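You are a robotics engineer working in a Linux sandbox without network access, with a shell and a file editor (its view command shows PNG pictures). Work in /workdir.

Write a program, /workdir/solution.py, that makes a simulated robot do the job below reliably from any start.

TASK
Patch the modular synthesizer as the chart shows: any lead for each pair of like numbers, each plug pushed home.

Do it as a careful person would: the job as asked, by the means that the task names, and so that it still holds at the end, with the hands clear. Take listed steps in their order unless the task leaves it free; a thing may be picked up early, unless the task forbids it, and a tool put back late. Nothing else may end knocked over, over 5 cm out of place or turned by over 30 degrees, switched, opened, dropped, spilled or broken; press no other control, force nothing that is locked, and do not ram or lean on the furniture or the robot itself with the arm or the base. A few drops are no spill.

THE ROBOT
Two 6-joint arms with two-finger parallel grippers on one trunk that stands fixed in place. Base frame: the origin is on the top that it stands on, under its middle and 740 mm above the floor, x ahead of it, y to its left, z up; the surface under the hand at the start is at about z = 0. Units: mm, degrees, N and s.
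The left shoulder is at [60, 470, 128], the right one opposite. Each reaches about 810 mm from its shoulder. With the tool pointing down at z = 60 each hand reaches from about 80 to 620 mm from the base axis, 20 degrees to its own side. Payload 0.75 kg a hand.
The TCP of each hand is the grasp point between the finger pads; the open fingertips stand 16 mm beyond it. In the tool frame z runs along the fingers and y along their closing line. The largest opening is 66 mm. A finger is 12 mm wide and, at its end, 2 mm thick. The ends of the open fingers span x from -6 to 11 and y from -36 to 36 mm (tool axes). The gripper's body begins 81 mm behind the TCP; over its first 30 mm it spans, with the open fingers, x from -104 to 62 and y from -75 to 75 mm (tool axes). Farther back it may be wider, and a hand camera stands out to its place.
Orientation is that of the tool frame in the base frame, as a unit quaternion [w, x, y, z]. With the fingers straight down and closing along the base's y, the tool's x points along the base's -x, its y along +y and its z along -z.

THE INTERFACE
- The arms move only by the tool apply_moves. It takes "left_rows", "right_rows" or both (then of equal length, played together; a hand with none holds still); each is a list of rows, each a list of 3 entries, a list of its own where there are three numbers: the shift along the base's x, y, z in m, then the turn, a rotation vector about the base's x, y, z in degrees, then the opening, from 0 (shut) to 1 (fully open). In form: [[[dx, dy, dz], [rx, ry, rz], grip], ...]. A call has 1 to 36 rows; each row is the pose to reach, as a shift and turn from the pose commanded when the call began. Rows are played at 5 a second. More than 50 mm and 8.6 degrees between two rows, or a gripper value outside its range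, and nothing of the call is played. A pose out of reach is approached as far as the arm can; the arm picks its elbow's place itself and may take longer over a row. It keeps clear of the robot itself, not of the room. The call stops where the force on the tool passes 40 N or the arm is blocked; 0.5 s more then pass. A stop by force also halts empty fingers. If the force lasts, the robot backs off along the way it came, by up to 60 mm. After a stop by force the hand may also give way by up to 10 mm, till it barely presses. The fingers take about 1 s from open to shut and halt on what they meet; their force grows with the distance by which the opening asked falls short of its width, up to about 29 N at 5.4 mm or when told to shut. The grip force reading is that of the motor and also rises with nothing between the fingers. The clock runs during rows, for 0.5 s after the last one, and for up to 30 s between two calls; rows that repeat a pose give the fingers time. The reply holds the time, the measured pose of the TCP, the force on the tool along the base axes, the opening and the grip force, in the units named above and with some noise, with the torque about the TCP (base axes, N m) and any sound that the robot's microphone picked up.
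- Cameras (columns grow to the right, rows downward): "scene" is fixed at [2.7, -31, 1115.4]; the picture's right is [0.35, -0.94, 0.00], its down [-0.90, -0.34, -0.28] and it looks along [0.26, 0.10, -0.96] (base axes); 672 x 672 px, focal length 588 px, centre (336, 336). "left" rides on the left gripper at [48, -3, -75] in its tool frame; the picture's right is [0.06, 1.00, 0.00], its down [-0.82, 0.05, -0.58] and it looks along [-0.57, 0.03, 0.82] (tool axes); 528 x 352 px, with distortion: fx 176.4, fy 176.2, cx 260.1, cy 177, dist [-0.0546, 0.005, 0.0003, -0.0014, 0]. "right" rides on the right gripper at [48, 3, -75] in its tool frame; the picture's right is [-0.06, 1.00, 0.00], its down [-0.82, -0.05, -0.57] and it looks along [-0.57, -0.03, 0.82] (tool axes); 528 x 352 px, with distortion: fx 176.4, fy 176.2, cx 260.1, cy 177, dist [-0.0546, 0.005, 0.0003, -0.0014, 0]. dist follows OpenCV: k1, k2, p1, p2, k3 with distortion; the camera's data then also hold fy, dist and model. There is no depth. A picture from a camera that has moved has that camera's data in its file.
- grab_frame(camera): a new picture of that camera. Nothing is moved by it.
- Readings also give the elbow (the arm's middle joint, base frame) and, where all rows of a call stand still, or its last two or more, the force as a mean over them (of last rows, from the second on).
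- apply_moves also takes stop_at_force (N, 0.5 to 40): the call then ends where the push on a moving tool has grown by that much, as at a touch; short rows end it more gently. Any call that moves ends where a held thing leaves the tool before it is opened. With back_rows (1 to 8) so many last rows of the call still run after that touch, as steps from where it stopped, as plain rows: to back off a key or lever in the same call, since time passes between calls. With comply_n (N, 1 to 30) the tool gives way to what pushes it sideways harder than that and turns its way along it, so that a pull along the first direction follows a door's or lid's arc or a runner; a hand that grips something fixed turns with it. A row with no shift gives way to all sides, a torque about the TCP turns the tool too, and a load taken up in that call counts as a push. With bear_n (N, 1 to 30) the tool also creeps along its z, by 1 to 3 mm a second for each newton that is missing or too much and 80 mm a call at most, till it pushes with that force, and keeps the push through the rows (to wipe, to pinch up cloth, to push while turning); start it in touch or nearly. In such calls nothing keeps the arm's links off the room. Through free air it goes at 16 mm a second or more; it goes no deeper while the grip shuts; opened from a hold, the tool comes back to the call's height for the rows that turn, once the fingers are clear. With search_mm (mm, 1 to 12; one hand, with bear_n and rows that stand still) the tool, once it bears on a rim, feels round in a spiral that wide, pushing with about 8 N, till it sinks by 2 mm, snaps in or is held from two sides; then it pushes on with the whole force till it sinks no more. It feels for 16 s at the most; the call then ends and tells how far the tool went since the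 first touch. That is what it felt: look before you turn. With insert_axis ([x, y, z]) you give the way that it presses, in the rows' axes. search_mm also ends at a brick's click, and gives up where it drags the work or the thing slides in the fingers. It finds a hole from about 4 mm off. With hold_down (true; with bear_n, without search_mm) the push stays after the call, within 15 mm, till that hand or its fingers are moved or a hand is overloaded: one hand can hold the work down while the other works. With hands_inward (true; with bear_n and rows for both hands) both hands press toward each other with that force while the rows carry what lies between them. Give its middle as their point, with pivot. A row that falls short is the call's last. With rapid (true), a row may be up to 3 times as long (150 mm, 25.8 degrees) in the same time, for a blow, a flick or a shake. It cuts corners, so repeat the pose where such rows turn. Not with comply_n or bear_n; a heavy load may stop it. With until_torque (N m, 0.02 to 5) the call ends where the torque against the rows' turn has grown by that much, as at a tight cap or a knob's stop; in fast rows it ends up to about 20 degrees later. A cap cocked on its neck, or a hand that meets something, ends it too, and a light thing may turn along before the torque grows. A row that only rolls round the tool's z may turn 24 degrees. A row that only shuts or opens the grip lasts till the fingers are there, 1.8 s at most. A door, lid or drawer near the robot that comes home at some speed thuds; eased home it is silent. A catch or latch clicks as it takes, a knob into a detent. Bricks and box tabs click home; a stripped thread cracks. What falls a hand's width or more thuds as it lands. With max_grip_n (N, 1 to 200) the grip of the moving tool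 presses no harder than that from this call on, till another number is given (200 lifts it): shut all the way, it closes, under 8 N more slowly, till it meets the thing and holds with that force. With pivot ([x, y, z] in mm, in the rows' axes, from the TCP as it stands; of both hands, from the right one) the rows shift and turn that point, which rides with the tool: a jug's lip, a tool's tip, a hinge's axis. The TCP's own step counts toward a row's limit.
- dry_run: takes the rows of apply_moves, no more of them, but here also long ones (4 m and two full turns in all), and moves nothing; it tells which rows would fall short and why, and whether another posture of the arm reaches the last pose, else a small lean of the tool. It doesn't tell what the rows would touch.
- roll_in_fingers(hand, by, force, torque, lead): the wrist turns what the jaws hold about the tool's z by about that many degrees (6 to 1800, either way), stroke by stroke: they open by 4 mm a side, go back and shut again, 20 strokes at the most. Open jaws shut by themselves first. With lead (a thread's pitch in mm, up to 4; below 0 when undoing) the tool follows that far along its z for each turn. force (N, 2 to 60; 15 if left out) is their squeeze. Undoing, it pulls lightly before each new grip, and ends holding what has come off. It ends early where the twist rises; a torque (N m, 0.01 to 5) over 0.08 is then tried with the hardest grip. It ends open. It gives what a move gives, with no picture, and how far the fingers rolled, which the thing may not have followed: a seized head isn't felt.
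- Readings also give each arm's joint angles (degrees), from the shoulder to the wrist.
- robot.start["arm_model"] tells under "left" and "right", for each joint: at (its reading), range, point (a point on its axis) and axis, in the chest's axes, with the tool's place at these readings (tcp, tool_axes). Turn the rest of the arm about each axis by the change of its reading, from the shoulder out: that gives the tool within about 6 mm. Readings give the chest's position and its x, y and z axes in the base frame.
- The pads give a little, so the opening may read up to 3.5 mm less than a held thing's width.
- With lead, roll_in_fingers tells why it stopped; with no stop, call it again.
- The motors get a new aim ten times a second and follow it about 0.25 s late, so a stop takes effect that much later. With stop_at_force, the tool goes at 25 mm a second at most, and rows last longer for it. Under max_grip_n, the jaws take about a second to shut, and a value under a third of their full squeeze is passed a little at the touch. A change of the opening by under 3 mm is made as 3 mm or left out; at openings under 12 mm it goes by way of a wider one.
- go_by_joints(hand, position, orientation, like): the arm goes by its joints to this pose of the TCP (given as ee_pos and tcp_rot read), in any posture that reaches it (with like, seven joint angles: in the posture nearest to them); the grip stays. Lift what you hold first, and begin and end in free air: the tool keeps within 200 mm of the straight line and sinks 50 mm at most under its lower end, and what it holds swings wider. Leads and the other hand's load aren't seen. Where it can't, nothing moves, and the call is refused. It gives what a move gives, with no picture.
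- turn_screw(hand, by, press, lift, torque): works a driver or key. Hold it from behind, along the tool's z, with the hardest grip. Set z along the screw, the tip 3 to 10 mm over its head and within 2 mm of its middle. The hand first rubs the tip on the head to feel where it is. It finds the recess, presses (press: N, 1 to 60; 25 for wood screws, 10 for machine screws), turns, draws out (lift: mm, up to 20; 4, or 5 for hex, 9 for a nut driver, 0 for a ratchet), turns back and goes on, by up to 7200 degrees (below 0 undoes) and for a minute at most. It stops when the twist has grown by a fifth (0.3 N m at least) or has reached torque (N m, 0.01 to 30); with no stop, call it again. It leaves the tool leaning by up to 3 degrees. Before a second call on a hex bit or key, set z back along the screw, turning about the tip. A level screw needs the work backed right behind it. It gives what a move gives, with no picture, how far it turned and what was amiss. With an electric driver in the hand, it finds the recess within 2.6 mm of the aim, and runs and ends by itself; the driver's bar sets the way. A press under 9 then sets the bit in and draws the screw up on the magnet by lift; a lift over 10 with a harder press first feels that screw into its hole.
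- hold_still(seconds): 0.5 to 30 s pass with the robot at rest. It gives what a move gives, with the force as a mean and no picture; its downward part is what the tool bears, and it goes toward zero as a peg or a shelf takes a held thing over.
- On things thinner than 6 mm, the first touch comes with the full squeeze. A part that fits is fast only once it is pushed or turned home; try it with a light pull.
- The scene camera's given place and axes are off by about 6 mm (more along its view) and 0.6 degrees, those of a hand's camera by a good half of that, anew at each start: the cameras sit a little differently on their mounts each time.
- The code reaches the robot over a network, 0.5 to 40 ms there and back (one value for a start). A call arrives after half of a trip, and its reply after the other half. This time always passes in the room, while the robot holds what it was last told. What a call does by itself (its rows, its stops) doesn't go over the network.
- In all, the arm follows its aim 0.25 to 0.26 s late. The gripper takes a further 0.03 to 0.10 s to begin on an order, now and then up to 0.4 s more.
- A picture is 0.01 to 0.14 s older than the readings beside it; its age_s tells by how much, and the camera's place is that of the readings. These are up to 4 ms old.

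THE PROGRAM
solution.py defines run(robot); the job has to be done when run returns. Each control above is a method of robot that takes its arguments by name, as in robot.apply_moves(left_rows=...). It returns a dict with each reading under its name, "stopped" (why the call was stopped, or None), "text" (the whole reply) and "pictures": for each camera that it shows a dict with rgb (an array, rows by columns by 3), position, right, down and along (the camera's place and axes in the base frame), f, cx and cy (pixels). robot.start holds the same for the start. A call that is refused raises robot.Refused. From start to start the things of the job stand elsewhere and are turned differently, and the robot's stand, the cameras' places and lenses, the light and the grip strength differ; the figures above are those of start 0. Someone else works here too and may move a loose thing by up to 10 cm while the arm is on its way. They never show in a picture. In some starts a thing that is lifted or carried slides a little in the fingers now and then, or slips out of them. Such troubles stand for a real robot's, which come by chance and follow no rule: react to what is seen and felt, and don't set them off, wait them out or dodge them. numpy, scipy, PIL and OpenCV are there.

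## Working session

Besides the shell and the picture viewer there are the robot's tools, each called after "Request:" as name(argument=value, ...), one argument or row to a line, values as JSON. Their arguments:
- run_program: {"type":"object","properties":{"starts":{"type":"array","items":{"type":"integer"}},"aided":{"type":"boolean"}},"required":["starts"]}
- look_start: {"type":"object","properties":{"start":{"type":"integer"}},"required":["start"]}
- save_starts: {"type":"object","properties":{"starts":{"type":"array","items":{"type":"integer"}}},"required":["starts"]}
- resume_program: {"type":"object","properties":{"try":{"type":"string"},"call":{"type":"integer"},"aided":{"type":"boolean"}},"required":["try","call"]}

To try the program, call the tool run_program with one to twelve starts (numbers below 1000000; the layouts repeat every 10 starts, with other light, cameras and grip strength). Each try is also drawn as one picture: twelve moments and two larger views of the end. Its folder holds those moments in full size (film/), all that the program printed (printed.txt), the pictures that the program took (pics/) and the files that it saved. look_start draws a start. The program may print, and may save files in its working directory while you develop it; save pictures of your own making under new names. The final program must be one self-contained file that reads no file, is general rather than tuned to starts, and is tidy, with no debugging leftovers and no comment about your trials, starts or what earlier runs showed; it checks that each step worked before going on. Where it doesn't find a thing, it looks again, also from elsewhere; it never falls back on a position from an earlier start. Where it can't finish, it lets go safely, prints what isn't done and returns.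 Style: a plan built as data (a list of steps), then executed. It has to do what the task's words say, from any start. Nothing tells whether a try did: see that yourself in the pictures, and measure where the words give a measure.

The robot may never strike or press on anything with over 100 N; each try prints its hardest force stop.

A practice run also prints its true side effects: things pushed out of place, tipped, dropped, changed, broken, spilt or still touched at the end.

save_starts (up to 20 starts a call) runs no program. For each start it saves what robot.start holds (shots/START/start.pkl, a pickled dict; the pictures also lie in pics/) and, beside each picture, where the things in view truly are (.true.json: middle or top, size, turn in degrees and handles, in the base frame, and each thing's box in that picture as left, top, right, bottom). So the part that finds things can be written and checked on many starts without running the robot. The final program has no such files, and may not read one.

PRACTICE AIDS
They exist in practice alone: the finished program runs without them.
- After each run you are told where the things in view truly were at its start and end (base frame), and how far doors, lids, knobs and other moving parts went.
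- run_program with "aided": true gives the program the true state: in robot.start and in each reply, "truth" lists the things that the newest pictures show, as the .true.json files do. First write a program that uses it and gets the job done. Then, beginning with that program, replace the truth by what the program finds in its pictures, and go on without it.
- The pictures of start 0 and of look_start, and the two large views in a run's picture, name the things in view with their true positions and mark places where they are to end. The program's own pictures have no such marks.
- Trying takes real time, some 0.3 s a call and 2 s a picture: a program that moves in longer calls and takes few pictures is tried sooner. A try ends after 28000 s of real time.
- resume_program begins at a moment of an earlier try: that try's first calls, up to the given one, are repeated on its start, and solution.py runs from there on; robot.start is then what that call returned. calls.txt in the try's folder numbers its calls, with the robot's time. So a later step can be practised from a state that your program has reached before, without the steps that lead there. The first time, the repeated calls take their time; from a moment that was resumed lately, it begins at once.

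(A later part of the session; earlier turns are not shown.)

```bash
cd /workdir && cat src/05_dev.py src/10_geometry.py src/20_arm.py
```

```text
import pickle, time, sys
_T = {'log': [], 'pics': [], 'notes': {}, 't0': time.time()}
def _fmt(a):
    import numpy as np
    if hasattr(a, 'side') and hasattr(a, 'reply'):
        return f"{a.side} t={a.reply['time']:.1f} at {np.round(a.station(),1).tolist()} F {a.force.tolist()} w {a.width}"
    if isinstance(a, np.ndarray): return str(np.round(a, 2).tolist())
    if isinstance(a, (float, np.floating)): return f'{a:.2f}'
    return str(a)
def trace(*a):
    line = ' '.join(_fmt(x) for x in a)
    if a[0] == 'play':
        _T['calls'] = _T.get('calls', 0) + (a[1].reply is not _T.get('reply'))
        _T['reply'] = a[1].reply
        extra = [l for l in a[1].reply['text'].split('\n') if not l.startswith(('left_', 'right_', 'chest', 'time', 'stops so far')) and 'joints allow' not in l]
        line = f"  #{_T['calls']} " + line + (' !! ' + ' | '.join(extra) if extra else '')
    _T['log'].append(line)
def keep(picture, arm):
    import copy
    _T['calls'] = _T.get('calls', 0) + 1
    picture.n = len(_T['pics'])
    _T['pics'].append(dict(rgb=picture.rgb, lens=picture.lens, dist=picture.dist, p=picture.frame.p, axes=picture.frame.axes, q=picture.q, side=picture.side,
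        width=picture.width, raw=(picture.raw.p, picture.raw.axes), tool=(arm.pose.p, arm.pose.axes), who=sys._getframe(2).f_code.co_name, call=_T['calls'], truth=_T.get('truth')))
    _T['log'].append(f"  #{_T['calls']} pic {picture.n} {picture.side} {_T['pics'][-1]['who']}")
def note(k, v):
    _T['notes'].setdefault(k, []).append(v)
def dump():
    import cv2
    open('trace.txt', 'w').write('\n'.join(_T['log']) + '\n')
    pics = [dict(p, rgb=cv2.imencode('.png', p['rgb'])[1]) for p in _T['pics']]
    pickle.dump(dict(pics=pics, notes=_T['notes']), open('log.pkl', 'wb'))
def _pack(x):
    import numpy as np
    n = type(x).__name__
    if n == 'Arm': return ('@arm', x.side)
    if n in ('Frame', 'Plug'): return ('@' + n, _pack(x.__dict__))
    if isinstance(x, np.ndarray): return ('@arr', x.tolist(), str(x.dtype))
    if isinstance(x, dict): return ('@dict', [(_pack(k), _pack(v)) for k, v in x.items()])
    if isinstance(x, (list, tuple, set)): return ('@' + n, [_pack(v) for v in x])
    return x.item() if isinstance(x, np.generic) else x
def _unpack(x, job):
    import numpy as np
    if not isinstance(x, tuple): return x
    k = x[0][1:]
    if k == 'arm': return job.arms[x[1]]
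    if k in ('Frame', 'Plug'):
        o = globals()[k].__new__(globals()[k]); o.__dict__.update(_unpack(x[1], job)); return o
    if k == 'arr': return np.array(x[1], x[2])
    if k == 'dict': return {_unpack(a, job): _unpack(b, job) for a, b in x[1]}
    return {'list': list, 'tuple': tuple, 'set': set}[k](_unpack(v, job) for v in x[1])
def snap(job, label):
    d = {k: v for k, v in job.__dict__.items() if k not in ('robot', 'arms', 'sightings') and not callable(v)}
    arms = {s: (a.model.errors, a.command, a.opening) for s, a in job.arms.items()}
    note('snap', (_T.get('calls', 0), label, _pack((d, arms))))
    trace('SNAP', _T.get('calls', 0), label)
def restore(robot):
    robot.start = {**robot.start, **_START}
    job = Job(robot)
    d, arms = _unpack(_SNAP[2], job)
    job.__dict__.update(d)
    for s, (e, c, o) in arms.items():
        job.arms[s].model.errors, job.arms[s].command, job.arms[s].opening = e, c, o
    _T['calls'] = _SNAP[0]
    return job
def note_start(robot):
    import numpy as np
    def plain(x):
        return {k: plain(v) for k, v in x.items()} if isinstance(x, dict) else np.asarray(x).tolist()
    st = robot.start
    note('start', {'arm_model': plain(st['arm_model']), 'pictures': {s: plain(dict(st['pictures'][s], rgb=[[[0, 0, 0]]])) for s in ('left', 'right')}})
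def watch(job, n=3):
    if not _T.get('watch'): return
    out = []
    for i in range(n):
        r = job.robot.hold_still(seconds=0.85); _T['calls'] += 1
        out.append([t['centre'] for t in r['truth'] if 'plug' in t['name'] and t['centre'][2] > 90])
    trace('watch', out)
def scene(job):
    job.robot.grab_frame(camera='scene'); _T['calls'] += 1
def truly(plug, arm=None):
    import numpy as np
    truth = arm.reply.get('truth') if arm else _T.get('truth')
    near = [t for t in truth or [] if 'plug' in t['name'] and np.linalg.norm(t['centre'] - plug.at(2)) < 20]
    return 'T ' + ' '.join(f"{t['name'][:3]} {np.round(t['centre'] - plug.at(2)).astype(int).tolist()} z{t['centre'][2]:.0f} tilt {t.get('tilt')}/{np.degrees(np.arccos(-plug.axis[2])):.0f}" for t in near) if near else ''
import copy
import functools
import itertools

import cv2
import numpy as np
from scipy import ndimage as ndi
from scipy.optimize import least_squares
from scipy.spatial.transform import Rotation

SIDES = {'left': 1, 'right': -1}
UP = np.array([0.0, 0.0, 1.0])


class Setback(Exception):
    """A step did not work."""


# ---------------------------------------------------------------- geometry

def unit(v):
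    v = np.asarray(v, float)
    return v / np.maximum(np.linalg.norm(v, axis=-1, keepdims=True), 1e-9)


def norm(v):
    return np.linalg.norm(v, axis=-1)


def wrap(degrees):
    return (degrees + 180) % 360 - 180


def bearing(v):
    return np.degrees(np.arctan2(v[..., 1], v[..., 0]))


def level(degrees):
    """The level unit vector with that bearing."""
    return spin(2, degrees)[..., 0]


def spin(axis, degrees):
    """Rotation matrices about axis 0, 1 or 2."""
    a = np.radians(degrees)
    i, j = (axis + 1) % 3, (axis + 2) % 3
    m = np.zeros(np.shape(a) + (3, 3))
    m[..., axis, axis] = 1
    m[..., i, i] = m[..., j, j] = np.cos(a)
    m[..., j, i] = np.sin(a)
    m[..., i, j] = -m[..., j, i]
    return m


def turn(vector):
    return Rotation.from_rotvec(vector, degrees=True).as_matrix()


def turn_vector(matrix):
    return Rotation.from_matrix(matrix).as_rotvec(degrees=True)


def attitude(heading, tilt, bank=0.0):
    """Tool axes: the fingers lean by tilt from straight down toward the heading; the camera is on the other side."""
    return spin(2, heading) @ spin(0, bank) @ spin(1, 180 - np.asarray(tilt))


def angles_of(axes):
    """Heading, tilt and bank of tool axes."""
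    heading, bank, pitch = Rotation.from_matrix(axes).as_euler('ZXY', degrees=True)
    return np.array([heading, wrap(180 - pitch), bank])


def grid(xs, ys, z=0.0):
    x, y = np.meshgrid(xs, ys, indexing='ij')
    return np.dstack([x, y, np.full(x.shape, z)])


def peak(score):
    """Place (between the samples) and height of a map's maximum; None if that lies on the border."""
    i, j = np.unravel_index(score.argmax(), score.shape)
    if not (0 < i < score.shape[0] - 1 and 0 < j < score.shape[1] - 1):
        return None
    shift = [0.5 * (a - c) / min(a - 2 * b + c, -1e-9) for a, b, c in (score[i - 1:i + 2, j], score[i, j - 1:j + 2])]
    return np.array([i, j]) + shift, score[i, j]


def tone_of(rgb):
    """A colour as lightness and two hues, such that light and shade count for little."""
    return np.log(np.asarray(rgb, np.float32) + 18) @ np.float32([[0.2, 0.7, 0.4], [0.2, -0.7, 0.4], [0.2, 0, -0.8]])


class Frame:
    """A place with axes; or a stack of them."""

    def __init__(self, p, axes):
        self.p, self.axes = np.array(p, float), np.array(axes, float)

    def out(self, points):
        return np.asarray(points, float) @ self.axes.T + self.p

    def into(self, points):
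        return (np.asarray(points, float) - self.p) @ self.axes

    def __matmul__(self, other):
        return Frame(self.p + self.axes @ other.p, self.axes @ other.axes)

    def inverse(self):
        return Frame(-self.p @ self.axes, self.axes.T)

    def shifted(self, by):
        return Frame(self.p + by, self.axes)


def pose_at(station):
    """The tool's pose at a station: x, y, z, heading, tilt and bank."""
    station = np.asarray(station, float)
    return Frame(station[..., :3], attitude(*station[..., 3:].T))


def station_for(place, point, heading, tilt, bank=0.0):
    """The station that puts a point of the tool at a place."""
    return np.r_[place - attitude(heading, tilt, bank) @ point, heading, tilt, bank]


class Picture:
    """A picture with its lens and the place of its camera."""

    def __init__(self, data):
        self.rgb = np.asarray(data['rgb'])
        u, _, vt = np.linalg.svd(np.array([data['right'], data['down'], data['along']], float).T)
        self.frame = Frame(data['position'], u @ vt)
        self.lens = np.array([[data['f'], 0, data['cx']], [0, data.get('fy', data['f']), data['cy']], [0, 0, 1.0]])
        self.dist = np.array(data.get('dist', np.zeros(5)), float)

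    def placed(self, frame):
        other = copy.copy(self)
        other.frame = frame
        return other

    def image_of(self, local):
        """Pixels of points given in the camera's own axes."""
        z = np.maximum(local[..., 2], 1e-3)
        x, y = local[..., 0] / z, local[..., 1] / z
        k1, k2, p1, p2, k3 = self.dist
        r = x * x + y * y
        g = 1 + r * (k1 + r * (k2 + r * k3))
        u = x * g + 2 * p1 * x * y + p2 * (r + 2 * x * x)
        v = y * g + p1 * (r + 2 * y * y) + 2 * p2 * x * y
        return np.stack([u * self.lens[0, 0] + self.lens[0, 2], v * self.lens[1, 1] + self.lens[1, 2]], -1)

    def pixel(self, points):
        return self.image_of(self.frame.into(points))

    def shows(self, points, margin=1):
        uv = self.pixel(points)
        return ((uv > margin) & (uv < np.array(self.rgb.shape[1::-1]) - 1 - margin)).all(-1)

    def ray(self, uv):
        uv = np.asarray(uv, float)
        flat = cv2.undistortPointsIter(uv.reshape(-1, 1, 2), self.lens, self.dist, None, None, (3, 40, 1e-6))[:, 0]
        return unit(np.c_[flat, np.ones(len(flat))] @ self.frame.axes.T).reshape(uv.shape[:-1] + (3,))

    def on_level(self, uv, z):
        d = self.ray(uv)
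        return self.frame.p + d * ((z - self.frame.p[2]) / d[..., 2:3])

    def sample(self, points, image=None, how=cv2.INTER_LINEAR):
        """What the picture, or an image of its size, shows at a two-dimensional array of points."""
        uv = np.clip(self.pixel(points), -1e4, 1e4).astype(np.float32)
        return cv2.remap(self.rgb if image is None else image, uv[..., 0], uv[..., 1], how)

    def tones(self):
        """The picture in tones."""
        return tone_of(cv2.GaussianBlur(self.rgb.astype(np.float32), (0, 0), 0.6))


# ---------------------------------------------------------------- the arms

FULL_OPENING = 66.0
FRICTION = np.array([0.19, 0.58, 0.43, 0.10, 0.10, 0.25])    # degrees by which each joint trails its command
SAG = np.array([0.0, 0.14, 0.15, 0.45, 0.2, 0.0])            # degrees that each motor gives for each N m
FLEX = np.array([0.0, 0.02, -0.05, -0.17, -0.14, 0.0])       # the same between motor and link
GIVE = np.array([0.64, 0.28, 0.26, 0.98, 0.5, 1.0])          # degrees of command that raise 1 N m against a stop
MASSES = (0.8, 0.85, 0.85)                                   # upper arm, forearm and hand, kg
ROOM = 85.0                                                  # how far an upper arm may lean out toward the walls
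CALM = np.array([1, 2, 3, 4, 5, 4, 3, 2, 1.0])               # spreads each row over two swings of a hanging lead
ERROR_SIZES = np.array([3, 1, 1, 5, 4, 4] + [4] * 3 + [0.5] * 3 + [2, 2, 1] + [0.3, 0.3, 0.1], float)


class Model:
    """An arm's kinematics, as its motors tell them and as they truly are.

    errors holds what is found by looking: six joint offsets, and shift and turn of the camera and of the base.
    """

    def __init__(self, start, side):
        model = start['arm_model'][side]
        points = np.array(model['point'], float)
        self.shoulder = points[1] + np.round(start['chest position'])
        self.sign = float(np.sign(model['axis'][0][2]))
        upper = spin(2, -self.sign * model['at'][0]) @ (points[3] - points[1])
        self.upper = norm(upper)
        self.crank = np.degrees(np.arctan2(upper[0], upper[2])) - model['at'][1]
        self.fore = norm(points[5] - points[3])
        self.hand = norm(model['tcp'] - points[5])
        self.limits = np.delete(np.array(model['range'], float), 2, axis=0).T + [[4], [-4]]
        self.limits[0, [2, 4]] = self.crank + 18, 9.0    # neither elbow nor wrist quite straight
        self.errors = np.zeros(len(ERROR_SIZES))
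        self.mount = self.forward(np.delete(model['at'], 2)).inverse() @ Picture(start['pictures'][side]).frame

    def links(self, q):
        """Axes after each joint, and the places of elbow, wrist and TCP."""
        axes, now = [], np.eye(3)
        for j, (axis, sign) in enumerate(zip((2, 1, 1, 2, 1, 2), (self.sign, 1, 1, self.sign, 1, self.sign))):
            now = now @ spin(axis, sign * q[..., j])
            axes.append(now)
        elbow = self.shoulder + axes[1] @ spin(1, self.crank)[:, 2] * self.upper
        wrist = elbow + axes[2][..., 2] * self.fore
        return axes, elbow, wrist, wrist + now[..., 2] * self.hand

    def forward(self, q):
        axes, _, _, tcp = self.links(q)
        return Frame(tcp, axes[-1])

    def load(self, q):
        """The torque of the arm's weight on each joint."""
        axes, elbow, wrist, tcp = self.links(q)
        centres = (0.3 * self.shoulder + 0.7 * elbow, 0.45 * elbow + 0.55 * wrist, 0.48 * wrist + 0.52 * tcp)
        joints = ((1, 0, self.shoulder, axes[1][..., 1]), (2, 1, elbow, axes[2][..., 1]),
                  (3, 2, wrist, self.sign * axes[3][..., 2]), (4, 2, wrist, axes[4][..., 1]))
        torque = np.zeros(q.shape)
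        for j, first, at, axis in joints:
            lever = sum(m * (c - at) for m, c in zip(MASSES[first:], centres[first:])) * 9.81e-3
            torque[..., j] = lever[..., 0] * axis[..., 1] - lever[..., 1] * axis[..., 0]
        return torque

    def inverse(self, pose):
        """Joint angles for a pose; not numbers where it is too far."""
        w = pose.p - pose.axes[..., 2] * self.hand - self.shoulder
        d = np.where(norm(w) < self.upper + self.fore, np.maximum(norm(w), 30), np.nan)
        bend = np.degrees(np.arccos((d * d - self.upper ** 2 - self.fore ** 2) / (2 * self.upper * self.fore)))
        lift = np.degrees(np.arctan2(norm(w[..., :2]), w[..., 2])
                          - np.arccos((d * d + self.upper ** 2 - self.fore ** 2) / (2 * d * self.upper)))
        m = np.swapaxes(spin(2, bearing(w)) @ spin(1, lift + bend), -1, -2) @ pose.axes
        return np.stack([self.sign * bearing(w), lift - self.crank, bend + self.crank, self.sign * bearing(m[..., 2]),
                         np.degrees(np.arccos(np.clip(m[..., 2, 2], -1, 1))),
                         self.sign * np.degrees(np.arctan2(m[..., 2, 1], -m[..., 2, 0]))], -1)

    def base(self):
        axes, foot = turn(self.errors[15:18]), self.shoulder * [1, 1, 0]
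        return Frame(foot + self.errors[12:15] - axes @ foot, axes)

    def true_pose(self, q):
        pose, base = self.forward(q + self.errors[:6] + FLEX * self.load(q)), self.base()
        return Frame(base.out(pose.p), base.axes @ pose.axes)

    def joints_for(self, pose):
        """The readings at which the tool truly has that pose."""
        base = self.base()
        q = self.inverse(Frame(base.into(pose.p), base.axes.T @ pose.axes)) - self.errors[:6]
        return q - FLEX * self.load(q)

    def camera(self):
        """The camera in the tool's frame."""
        return Frame(self.mount.p + self.errors[6:9], turn(self.errors[9:12]) @ self.mount.axes)

    def admits(self, pose):
        q = self.joints_for(pose)
        return bool(((q > self.limits[0]) & (q < self.limits[1])).all())

    def allows(self, q):
        """Whether a path of joint angles stays within the limits, or at least gets no further beyond them."""
        low, high = np.fmin(self.limits[0], q[0] - 1), np.fmax(self.limits[1], q[0] + 1)
        lean = self.links(q)[0][1][:, 1, 2] * self.upper * np.sign(self.shoulder[1])
        return bool(((q > low) & (q < high)).all() and lean.max() < max(ROOM, lean[0] + 3))

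    def levers(self, q, point):
        """The torque on each joint for each newton along x, y and z at a point of the tool."""
        poses = self.forward(q + np.vstack([np.zeros(6), 0.01 * np.eye(6)]))
        places = poses.p + poses.axes @ point
        return (places[1:] - places[0]) / np.radians(0.01) / 1000


class Arm:
    """Moves one arm to true poses, making up for the sag and the friction of its joints."""

    def __init__(self, robot, side):
        self.robot, self.side, self.sense = robot, side, SIDES[side]
        self.model = Model(robot.start, side)
        self.read(robot.start)
        self.command = self.q - SAG * self.model.load(self.q)
        self.opening = self.width

    def read(self, reply):
        """Take in a reply; the finely read TCP sharpens the coarsely read joint angles."""
        self.reply = reply
        q = np.delete(np.array(reply[self.side + '_joint angles'], float), 2)
        places = self.model.forward(q + np.vstack([np.zeros(6), 0.01 * np.eye(6)])).p
        slope = (places[1:] - places[0]) / 0.01
        self.q = q + slope @ np.linalg.solve(slope.T @ slope + np.eye(3), reply[self.side + '_ee_pos'] - places[0])
        self.width = float(reply[self.side + '_grip_width'])
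        self.force = np.array(reply.get(self.side + '_mean force', reply[self.side + '_force']), float)

    @property
    def pose(self):
        return self.model.true_pose(self.q)

    def rows(self, commands):
        now, then = self.model.forward(self.command), self.model.forward(np.array(commands))
        grip = float(np.clip(self.opening / FULL_OPENING, 0, 1))
        turns = turn_vector(then.axes @ now.axes.T)
        return {self.side + '_rows': [[((p - now.p) / 1000).tolist(), w.tolist(), grip] for p, w in zip(then.p, turns)]}

    def played(self, reply, command, free):
        """Take in the reply to a move. In free air, the lag also tells where the command truly lies."""
        self.read(reply)
        rest = self.q - SAG * self.model.load(self.q)
        self.command = np.array(command)
        trace('play', self, self.command - rest)    #DEV
        if reply['stopped']:
            self.command = rest
        elif free and norm(self.force) < 9:
            self.command = rest + np.clip(self.command - rest, -1.2 * FRICTION, 1.2 * FRICTION)

    def play(self, commands, free=True, **options):
        self.played(self.robot.apply_moves(**self.rows(commands), **options), commands[-1], free)
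        return self.reply['stopped']

    def aim(self, q, came_from):
        """The command under which the joints, coming from there, stop at q."""
        lag = self.command - self.q + SAG * self.model.load(self.q)
        way = np.clip((q - came_from) / 0.04, -1, 1)
        ahead = np.where(lag * way > 0.7 * FRICTION * np.abs(way), lag, FRICTION * np.sign(way))
        return q - SAG * self.model.load(q) + lag + (ahead - lag) * np.abs(way)

    def route(self, stations, counts=None):
        """Joint angles, row by row, through stations (x, y, z, heading, tilt, bank); None if the arm can't."""
        counts = row_counts(stations) if counts is None else counts
        points = np.vstack([stations[0]] + [np.linspace(a, b, n + 1)[1:] for a, b, n in zip(stations, stations[1:], counts)])
        q = self.model.joints_for(pose_at(points))
        return q if self.model.allows(q) and np.abs(np.diff(q, axis=0)).max() < 35 else None

    def station(self, pose=None):
        """A pose as a station. Headings are counted within half a turn of the way that the arm points."""
        pose = self.pose if pose is None else pose
        angles = angles_of(pose.axes)
        outward = bearing(pose.p - pose.axes[:, 2] * self.model.hand - self.model.shoulder)
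        return np.r_[pose.p, outward + wrap(angles[0] - outward), angles[1:]]

    def reaches(self, *stations):
        return self.route([self.station(), *stations]) is not None

    def go(self, *stations, **manner):
        travel({self: stations}, **manner)

    def settle(self, pose, within=0.5, tries=5, point=(0, 0, 10)):
        """Creep up on a pose nearby, till that point of the tool is where it should be."""
        for _ in range(tries):
            if norm(self.pose.out(point) - pose.out(point)) < within:
                break
            self.play([self.aim(self.model.joints_for(pose), self.q)] * 2)
        trace('settled', self, self.pose.out(point) - pose.out(point), turn_vector(self.pose.axes @ pose.axes.T))    #DEV

    def press(self, pose, force, point, rows=4):
        """Held up at about that pose, bear on what holds the tool with a force through one of its points."""
        q = self.model.joints_for(pose)
        self.play([q - SAG * self.model.load(q) + GIVE * (self.model.levers(q, point) @ force)] * rows, free=False)

    def grip(self, opening, **options):
        self.opening = opening
        self.play([self.command], free=False, **options)

    def look(self):
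        """A new picture from this hand, placed where the camera truly is."""
        reply = self.robot.grab_frame(camera=self.side)
        _T['truth'] = reply.get('truth')    #DEV
        picture = Picture(reply['pictures'][self.side])
        picture.q, picture.side, picture.width, picture.tool = self.q, self.side, self.width, self.pose
        picture.raw = picture.frame    #DEV
        picture.frame = self.pose @ self.model.camera()
        keep(picture, self)    #DEV
        return picture


def row_counts(stations, pace=1.0):
    """How many rows each leg between stations takes."""
    legs = np.diff(np.array(stations, float), axis=0)
    return np.ceil(np.maximum(norm(legs[:, :3]) / 36, norm(legs[:, 3:]) / 6.5) / pace + 1e-6).astype(int)


def travel(ways, pace=1.0, rest=0, calm=False):
    """Move arms through free air together, each through its own stations; calmly, a hanging lead is not set swinging."""
    ways = {arm: [arm.station(), *stations] for arm, stations in ways.items()}
    counts = np.max([row_counts(stations, pace) for stations in ways.values()], axis=0)
    commands = {}
    for arm, stations in ways.items():
        q = arm.route(stations, counts)
        if q is None:
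            trace('no route', arm.side, np.array(stations))    #DEV
            raise Setback(f'the {arm.side} arm does not reach')
        if calm:
            q = ndi.convolve1d(np.pad(q, ((len(CALM) // 2,) * 2, (0, 0)), 'edge'), CALM / CALM.sum(), axis=0, mode='nearest')
        commands[arm] = np.pad(arm.aim(q[1:], q[:-1]), ((0, rest), (0, 0)), 'edge')
    for k in range(0, len(commands[arm]), 36):
        parts = {arm: whole[k:k + 36] for arm, whole in commands.items()}
        rows = {name: value for arm, part in parts.items() for name, value in arm.rows(part).items()}
        reply = next(iter(ways)).robot.apply_moves(**rows)
        for arm, part in parts.items():
            arm.played(reply, part[-1], free=True)
        if reply['stopped'] or any(norm(arm.model.true_pose(part[-1]).p - arm.pose.p) > 35 for arm, part in parts.items()):
            raise Setback('an arm was held up')
```

```bash
cd /workdir && cat src/70_job.py dev/p11.py
```

```text
# ---------------------------------------------------------------- the job

PINCH = np.array([2.7, 0, 16.0])     # the very end of the fingers, in the tool's frame
HOLD = np.array([2.7, 0, 7.0])       # the point of the tool that takes a hanging plug ...
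HOLD_ALONG = -5.0                    # ... and the place on the plug that it takes
HOLD_TILT = 52.0                     # the tool's tilt when it holds a plug upright
INWARD = 60.0                        # how far the hands head toward each other when they share a lead
HANG = 290.0                         # how far one plug hangs under the other

# Stations for the left arm; the right arm has them mirrored.
PARK = (260, 300, 230, 0, 0)
TABLE_VIEWS = [(160, 220, 160, -10, 0), (270, 300, 160, -10, 0), (360, 340, 160, -10, 10),
               (450, 380, 160, -10, 20), (520, 400, 150, -10, 25)]
SEARCH_VIEWS = [(290, 60, 165, 0, -10), (320, 0, 200, 0, -10), (240, 20, 180, 0, -5), (280, 130, 190, 0, -10)]
PANEL_VIEWS = [(70, 110, 70, 0, -25), (20, 60, 60, -30, 0), (0, 20, 90, -80, 5), (20, 40, 75, -50, 45),
               (20, 110, 75, -25, 45), (0, -40, 50, 0, 50), (0, 90, 100, -70, 30), (20, 120, 130, 0, 0),
               (20, 150, 90, 50, -30), (0, 150, 80, 90, -40), (0, 170, 140, 80, -20)]
CHART_VIEWS = [(350, 0, 255, 0, 65), (300, 40, 260, 0, 68), (380, -30, 250, -5, 65), (260, 0, 270, 0, 65)]


def mirrored(arm, view):
    x, y, z, heading, tilt = view
    return np.array([x, arm.sense * y, z, arm.sense * heading, tilt, 0.0])


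def slant(plug):
    """The angle between a plug, given in the tool's frame, and the fingers."""
    return np.degrees(np.arctan2(plug.axis[0], plug.axis[2]))


class Job:
    """What is known of the desk, and the things that the robot can do there."""

    def __init__(self, robot):
        self.robot = robot
        self.arms = {side: Arm(robot, side) for side in SIDES}
        self.panel = self.chart = None
        self.sightings, self.pairs, self.seated = [], [], set()
        self.held = {}          # for each arm, the plug that it holds upright, in the tool's frame
        self.tone = None        # of the lead in hand
        self.views = [(arm, view) for view in TABLE_VIEWS for arm in self.arms.values()]

    def other(self, arm):
        return next(a for a in self.arms.values() if a is not arm)

    @property
    def table(self):
        return self.panel.p[2] - CASE_HEIGHT

    def off_things(self, points):
        return np.minimum(off_case(self.panel, points), off_chart(self.chart, points))

    def room_along(self, arm, stations):
        """The least room between the hand and the things on the desk, on its way through stations."""
        q = arm.route(stations)
        if q is None:
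            return -np.inf
        poses = arm.model.true_pose(q[1:])
        return self.off_things(poses.p[:, None] + HAND @ np.swapaxes(poses.axes, 1, 2)).min()

    # ------------------------------------------------------------ looking round

    def park(self):
        travel({arm: [mirrored(arm, PARK)] for arm in self.arms.values()})

    def sight_jacks(self, picture, found):
        """Add a sighting of the jacks, and fit the arms and the panel anew."""
        found = found and sharpen(picture, self.panel or level_fit(JACKS[found[0]], picture.on_level(found[1], 48)), *found)
        if not found:
            return False
        self.sightings.append((picture, *found))
        self.panel, misfits = adjust({side: arm.model for side, arm in self.arms.items()},
                                     self.panel or level_fit(JACKS[found[0]], picture.on_level(found[1], 48)), self.sightings)
        trace('calib', len(found[0]), misfits.max(), self.panel.p)    #DEV
        return True

    def get_bearings(self, side):
        """Find the synthesizer, and learn from views of its jacks where this hand truly is."""
        arm = self.arms[side]
        for view in SEARCH_VIEWS:
            arm.go(mirrored(arm, view), rest=2)
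            picture = arm.look()
            if self.sight_jacks(picture, find_jacks(picture, 48)):
                break
        else:
            raise Setback('the synthesizer is not to be seen')
        for view in PANEL_VIEWS:
            station = mirrored(arm, view)
            station[:3] = self.panel.out(station[:3])
            if arm.reaches(station):
                arm.go(station, rest=2)
                picture = arm.look()
                self.sight_jacks(picture, measure_jacks(picture, self.panel, 12))
        arm.go(mirrored(arm, PARK))

    def read_chart(self):
        for view, arm in itertools.product(CHART_VIEWS, self.arms.values()):
            arm.go(mirrored(arm, (290, 200, 240, 0, 15)), mirrored(arm, view), rest=2)
            picture = arm.look()
            arm.go(mirrored(arm, (290, 200, 240, 0, 15)), mirrored(arm, PARK))
            found = find_chart(picture, self.table)
            pairs = found and like_numbers(picture, *found)
            if pairs:
                self.chart = found[0]
                self.pairs = sorted(pairs, key=lambda p: (sum(k >= COLUMNS for k in p), abs(JACKS[p[0], 1] - JACKS[p[1], 1])))
                return
        raise Setback('the chart cannot be read')

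    # ------------------------------------------------------------ fetching a lead

    def plugs_on_table(self, picture, least):
        plane = grid(np.arange(-60, 200, 2.0), np.arange(-200, 200, 2.0), self.table + RADIUS) + picture.frame.p * [1, 1, 0]
        plugs = []
        for plug in lying_plugs(picture, plane, least):
            line_of_sight = np.linspace(plug.centre, picture.frame.p, 40)
            if self.off_things(line_of_sight).min() > 2 and off_robot(plug.centre) > 0:
                plugs.append(plug)
        return plugs

    def stances(self, place, way):
        """Stations that set the fingertips on both sides of a cord which runs that way, each with its cost."""
        for skew, tilt, bank in itertools.product((0, -15, 15, -30, 30), (0, -15, -28, 15), (0, -8, 8)):
            yield abs(skew) / 60 + abs(tilt) / 150 + abs(bank) / 20, station_for(place, PINCH, way + skew, tilt, bank)

    def way_down(self, arm, station):
        """Stations from where the hand is, down to one near the table; None if there is no room or no reach."""
        here, station = arm.station(), arm.station(pose_at(station))
        over = station - np.r_[30 * attitude(*station[3:])[:, 2], 0, 0, 0]
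        if self.room_along(arm, [over, over, station]) < 5 or not arm.model.admits(pose_at(station)):
            return None
        turned = np.r_[here[:3], station[3], 0, 0]
        for way in ([over], [turned, np.r_[over[:2], 150, over[3:]], over], [turned, np.r_[here[:2], 80, over[3:]], over]):
            if self.room_along(arm, [here, *way, station]) > 5:
                return way + [station]
        return None

    def fetch(self):
        """Find a free lead and lift it by the cord, some way behind a plug."""
        for _ in range(len(self.views)):
            arm, view = self.views[0]
            travel({arm: [mirrored(arm, view)], self.other(arm): [mirrored(self.other(arm), PARK)]}, rest=2)
            plugs = self.plugs_on_table(arm.look(), 0.42)
            trace('plugs', *[np.r_[p.centre[:2], p.merit] for p in plugs])    #DEV
            for plug in sorted(plugs, key=lambda p: p.centre[0] / 300 - p.merit):
                if self.pick(arm, plug):
                    return arm, self.short_end
            self.views.append(self.views.pop(0))
        raise Setback('no free lead is to be seen')

    def pick(self, arm, plug):
        """Look at a plug from close by and take its cord. Tells whether that worked."""
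        def first_way(options):
            ways = ((self.way_down(arm, option[1]), option) for option in sorted(options, key=lambda option: option[0]))
            return next(((way, option) for way, option in ways if way), (None, None))

        back = [arm.station()]
        way, _ = first_way(self.stances(plug.at(-25) + 55 * UP, bearing(-plug.axis)))
        if way is None:
            return False
        arm.go(*way, rest=2)
        back += way
        picture = arm.look()
        plug = fit_plug([picture], plug, (0.02, 0.02, 10), (1, 1, 100))
        points, ways = follow_cord(picture, plug, 22)
        points[:, 2] = self.table + 2
        note('cord', (picture.n, points))    #DEV
        costs = {k: 4 * clutter(picture, points[k], ways[k]) + abs(k - 17) / 12 for k in range(4, len(points) - 1, 2)}
        way, option = first_way((costs[k] + cost, station, 5 * k) for k in costs for cost, station in self.stances(points[k] - 4.5 * UP, ways[k]))
        trace('pick', plug.merit, *(option or []))    #DEV
        if plug.merit < 0.3 or way is None:
            arm.go(*back[::-1])
            return False
        arm.opening = 20
        arm.go(*way[:-1], rest=3)
        arm.go(way[-1] + np.r_[10 * UP, 0, 0, 0], way[-1], pace=0.4, rest=1)
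        trace('down', arm, arm.station()[:3] - way[-1][:3])    #DEV
        arm.grip(0)
        trace('shut', arm, arm.reply[arm.side + '_gripper_force'])    #DEV
        arm.go(*(back + way[:-1])[::-1])
        arm.look()    #DEV
        trace('lifted', arm)    #DEV
        self.tone, self.short_end = plug.tone, option[2]
        return True

    # ------------------------------------------------------------ a plug for each hand

    def hanging_place(self, arm):
        """Where this hand takes a hanging plug."""
        return np.array([165.0, -50.0 * arm.sense, self.panel.p[2] + 105])

    def aloft(self, arm, drop):
        """The station from which the far plug of the lead in this hand hangs at the hanging place."""
        heading = -INWARD * arm.sense
        return station_for(self.hanging_place(self.other(arm)) + drop * UP - 55 * level(heading), HOLD, heading, 35)

    def close_in(self, arm):
        """Bring the open fingers round the hanging plug. Returns it in the tool's frame."""
        heading, views = -INWARD * arm.sense, []

        def by(place, ahead=0, aside=0, above=0, swing=0, tilt=HOLD_TILT):
            way = heading - swing * arm.sense
            return station_for(place + spin(2, way) @ [ahead, aside * arm.sense, above], HOLD, way, tilt)

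        def see(near, reach):
            picture = arm.look()
            seen = hanging_plug(picture, near, reach, self.tone)
            if seen is None:
                raise Setback('no plug is seen hanging')
            views.append((picture.frame.p, seen))
            return seen

        arm.go(by(self.hanging_place(arm), -85, 0, 40), rest=2)
        plug = see(self.hanging_place(arm), 80)
        # The swing dies while the lead leans on a finger.
        middle = plug.centre + (self.hanging_place(arm) - plug.centre) * [0.5, 0.5, 0]
        arm.go(by(middle, 15, 0, 25), by(middle, 15, 55, 25), rest=4)
        arm.go(by(middle, 10, 10, 22), by(middle, -10, 0, 15), pace=0.2, rest=2)
        plug = see(middle, 46)
        around = [by(plug.centre, -40, 0, 0, swing, 32) for swing in (0, 45)]
        arm.go(*around, rest=2)
        plug = see(plug.centre, 30)
        arm.go(around[0])
        plug.axis = common_axis(views[1:])
        for _ in range(6):
            x, y, z = plug.axis @ spin(2, heading)
            tilt, bank = HOLD_TILT + np.degrees(np.arcsin(x)), np.degrees(np.arctan2(y, -z))
            arm.go(station_for(plug.at(HOLD_ALONG), HOLD, heading, np.clip(tilt, 46, 75), np.clip(bank, -8, 8)), rest=2)
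            plug, before = see(plug.centre, 30), plug
            plug.axis = common_axis(views[2:])
            in_hand = plug.carried(arm.pose.inverse())
            trace('servo', in_hand.at(HOLD_ALONG) - HOLD, slant(in_hand), plug.centre - before.centre, np.degrees(plug.axis @ spin(2, heading))[:2])    #DEV
            if norm(plug.centre - before.centre) < 4 and norm((in_hand.at(HOLD_ALONG) - HOLD) * [1, 0.4, 1]) < 2.5:
                return in_hand
        raise Setback('the hanging plug does not come to rest')

    def take_hanging(self, arm):
        """Take the hanging plug so that it can be put in upright."""
        for _ in range(4):
            try:
                plug = self.close_in(arm)
            except Setback as e:
                trace('setback', e)    #DEV
                continue
            arm.grip(0)
            if slant(plug) > 58:
                # A kink in the cord tilts the plug; bent the other way, it will hang straighter.
                arm.go(station_for(arm.pose.out(plug.at(-35)), plug.at(-35), -INWARD * arm.sense, slant(plug) + 10))
            elif 6 < arm.width < 11:
                self.held[arm] = Plug(plug.centre * [1, 0, 1], plug.axis * [1, 0, 1], plug.tone)
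                self.check_hold(arm, arm.look())
                return
            arm.grip(FULL_OPENING)
        raise Setback('the hanging plug was not caught')

    def check_hold(self, arm, picture):
        """Measure anew how the plug sits in the fingers."""
        was = self.held[arm]
        plug = fit_plug([picture.placed(arm.model.camera())], was, (0.3, 0.02, 0.3), (100, 1, 100))
        trace('hold', plug.merit, plug.at(HOLD_ALONG) - HOLD, slant(plug), plug.axis[1], arm.width, truly(plug.carried(arm.pose)))    #DEV
        self.held[arm] = plug

    def share(self, first, along):
        """From a lead held anyhow in one hand, to one of its plugs upright in each."""
        second = self.other(first)
        top = self.aloft(first, HANG + 45 - along)
        travel({first: [mirrored(first, (250, 250, 350, -50, 0)), mirrored(first, (185, 165, top[2], -INWARD, 28)), top],
                second: [mirrored(second, PARK), mirrored(second, (230, 170, 230, -30, 15)), mirrored(second, (170, 80, 220, -55, 35))]})
        self.take_hanging(second)
        snap(self, 'one')    #DEV
        half_way = {arm: mirrored(arm, (165, 75, 315, -INWARD, 42)) for arm in (first, second)}
        travel({first: [half_way[first], station_for(self.hanging_place(first) + (along + 30) * UP, PINCH, -INWARD * first.sense, 65)],
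                second: [half_way[second], self.aloft(second, HANG)]})
        first.grip(FULL_OPENING)
        self.take_hanging(first)
        travel({arm: [half_way[arm]] for arm in half_way})
        snap(self, 'both')    #DEV

    # ------------------------------------------------------------ plugging in

    def over_jack(self, arm, place, heading):
        """The station that holds this hand's plug upright with its tip at a place."""
        plug = self.held[arm]
        return station_for(place, plug.at(TIP), heading, slant(plug))

    def heading_for(self, arm, jack):
        """As square to the rows as the arm's reach allows."""
        place = self.panel.out(JACKS[jack])
        for skew in range(5, 60, 5):
            heading = bearing(self.panel.axes[:, 0]) - skew * arm.sense
            if arm.reaches(*[self.over_jack(arm, place + z * UP, heading) for z in (110, -20)]):
                return heading
        raise Setback('a jack is out of reach')

    def feel_for_jack(self, arm, place, heading):
        """Dip the plug at the likeliest spot, again and again, till its tip sinks in."""
        frame, tip = Frame(place, spin(2, heading)), self.held[arm].at(TIP)
        spots = grid(np.arange(-8, 8.1, 0.5), np.arange(-4, 4.1, 0.5))
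        chance, drift = (1 + norm(spots / [3.0, 1.5, 1]) ** 2) ** -2.5, np.zeros(3)

        def at(spot, height):
            return self.over_jack(arm, frame.out(np.r_[spot[:2], height]), heading)

        for _ in range(14):
            aim = spots.reshape(-1, 3)[ndi.gaussian_filter(chance, 2).argmax()] - drift
            arm.go(at(frame.into(arm.pose.out(tip)), 6), at(aim, 6), at(aim, 4), at(aim, 2), at(aim, -2), at(aim, -6), rest=1)
            if frame.into(arm.pose.out(tip))[2] > -4.2 and arm.force[2] < 4.5:
                arm.go(at(aim, -7), rest=1)
            landed = frame.into(arm.pose.out(tip))
            trace('peck', aim[:2], landed, arm.force)    #DEV
            if landed[2] < -4.2:
                return
            chance *= 1 - 0.9 * np.exp(-(norm((spots - landed)[..., :2]) / 1.4) ** 4)
            drift += 0.3 * ((landed - aim) * [1, 1, 0] - drift)
        raise Setback('the plug does not find its jack')

    def plug_in(self, arm, jack, heading):
        place = self.panel.out(JACKS[jack])
        arm.go(self.over_jack(arm, place + (12 if jack < COLUMNS else 9) * UP, heading), rest=2)
        picture = arm.look()
        self.check_hold(arm, picture)
        note('hover', (picture.n, jack, self.held[arm].centre, self.held[arm].axis))    #DEV
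        indices, pixels = measure_jacks(picture, self.panel, 5, [jack])
        if len(indices):
            trace('jack', picture.on_level(pixels[0], place[2]) - place)    #DEV
            place += 0.7 * (picture.on_level(pixels[0], place[2]) - place)
        tip = self.held[arm].at(TIP)
        self.feel_for_jack(arm, place, heading)
        axes, sideways = arm.pose.axes, np.zeros(3)
        for force in (12, 20, 26, 30, 33, 35, 35):
            arm.press(Frame(arm.pose.out(HOLD) - axes @ HOLD, axes), sideways - force * UP, self.held[arm].at(BODY))
            sideways += 0.5 * arm.force * [1, 1, 0]
            trace('push', force, (arm.pose.out(tip) - place) @ spin(2, heading), arm.force, arm.reply.get('heard'), truly(self.held[arm].carried(arm.pose), arm))    #DEV
            if 'snap' in arm.reply.get('heard', ''):
                break
        arm.press(arm.pose, np.zeros(3), HOLD, rows=2)
        arm.grip(22)
        del self.held[arm]
        arm.go(arm.station() + np.r_[20 * UP - 25 * level(heading), 0, 0, 0], rest=1)
        picture = arm.look()
        note('seated', (picture.n, jack))    #DEV
        plug = fit_plug([picture], Plug(place + 13 * UP, -UP), (1, 1, 0.02), (20, 20, 20))
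        trace('seated', jack, plug.merit, plug.centre - place, truly(plug))    #DEV
        self.seated.add(jack)

    def patch(self, pair):
        """Put the two plugs in hand into a pair of jacks, and lay the cord to the back."""
        ends = list(zip(self.arms.values(), sorted(pair, key=lambda k: -JACKS[k, 1])))
        (a, j), (b, k) = sorted(ends, key=lambda end: (end[1] >= COLUMNS, -end[0].sense * JACKS[end[1], 1]))
        heading = {a: self.heading_for(a, j), b: self.heading_for(b, k)}
        yaw = bearing(self.panel.axes[:, 0])
        wait = np.array([JACKS[k, 0], JACKS[j, 1] + b.sense * max(150, abs(JACKS[j, 1] - JACKS[k, 1])), 0])

        def at(arm, place, shift, way):
            return self.over_jack(arm, self.panel.out(place + shift), way)

        aside = yaw - 45 * b.sense
        travel({a: [at(a, JACKS[j], [60, 0, 150], yaw - 35 * a.sense), at(a, JACKS[j], [60, 0, 80], yaw - 30 * a.sense), at(a, JACKS[j], [0, 0, 60], heading[a])],
                b: [at(b, wait, [60, 0, 150], aside), at(b, wait, [60, 0, 80], aside), at(b, wait, [40, 0, 65], aside)]})
        self.plug_in(a, j, heading[a])
        self.leave(a)
        b.go(at(b, JACKS[k], [40, 0, 65], heading[b] - 15 * b.sense), at(b, JACKS[k], [0, 0, 60], heading[b]))
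        self.plug_in(b, k, heading[b])
        self.leave(b)
        scene(self)    #DEV

    def leave(self, arm):
        up = arm.station() + np.r_[90 * UP, 0, 0, 0]
        arm.go(up)
        arm.opening = FULL_OPENING
        arm.go(mirrored(arm, (250, 170, 230, 0, 15)), mirrored(arm, PARK))

def run(robot):
    try:
        if '_SNAP' in globals(): job=restore(robot)
        else:
            note_start(robot)
            job=Job(robot); job.park()
            for s in SIDES: job.get_bearings(s)
            job.read_chart(); snap(job,'chart')
        for pair in [p for p in job.pairs if p[0] not in job.seated][:4]:
            if len(job.held)<2: job.share(*job.fetch())
            job.patch(pair); snap(job,'done')
    except Setback as e: trace('SETBACK',e); print(e)
    finally: dump()
```

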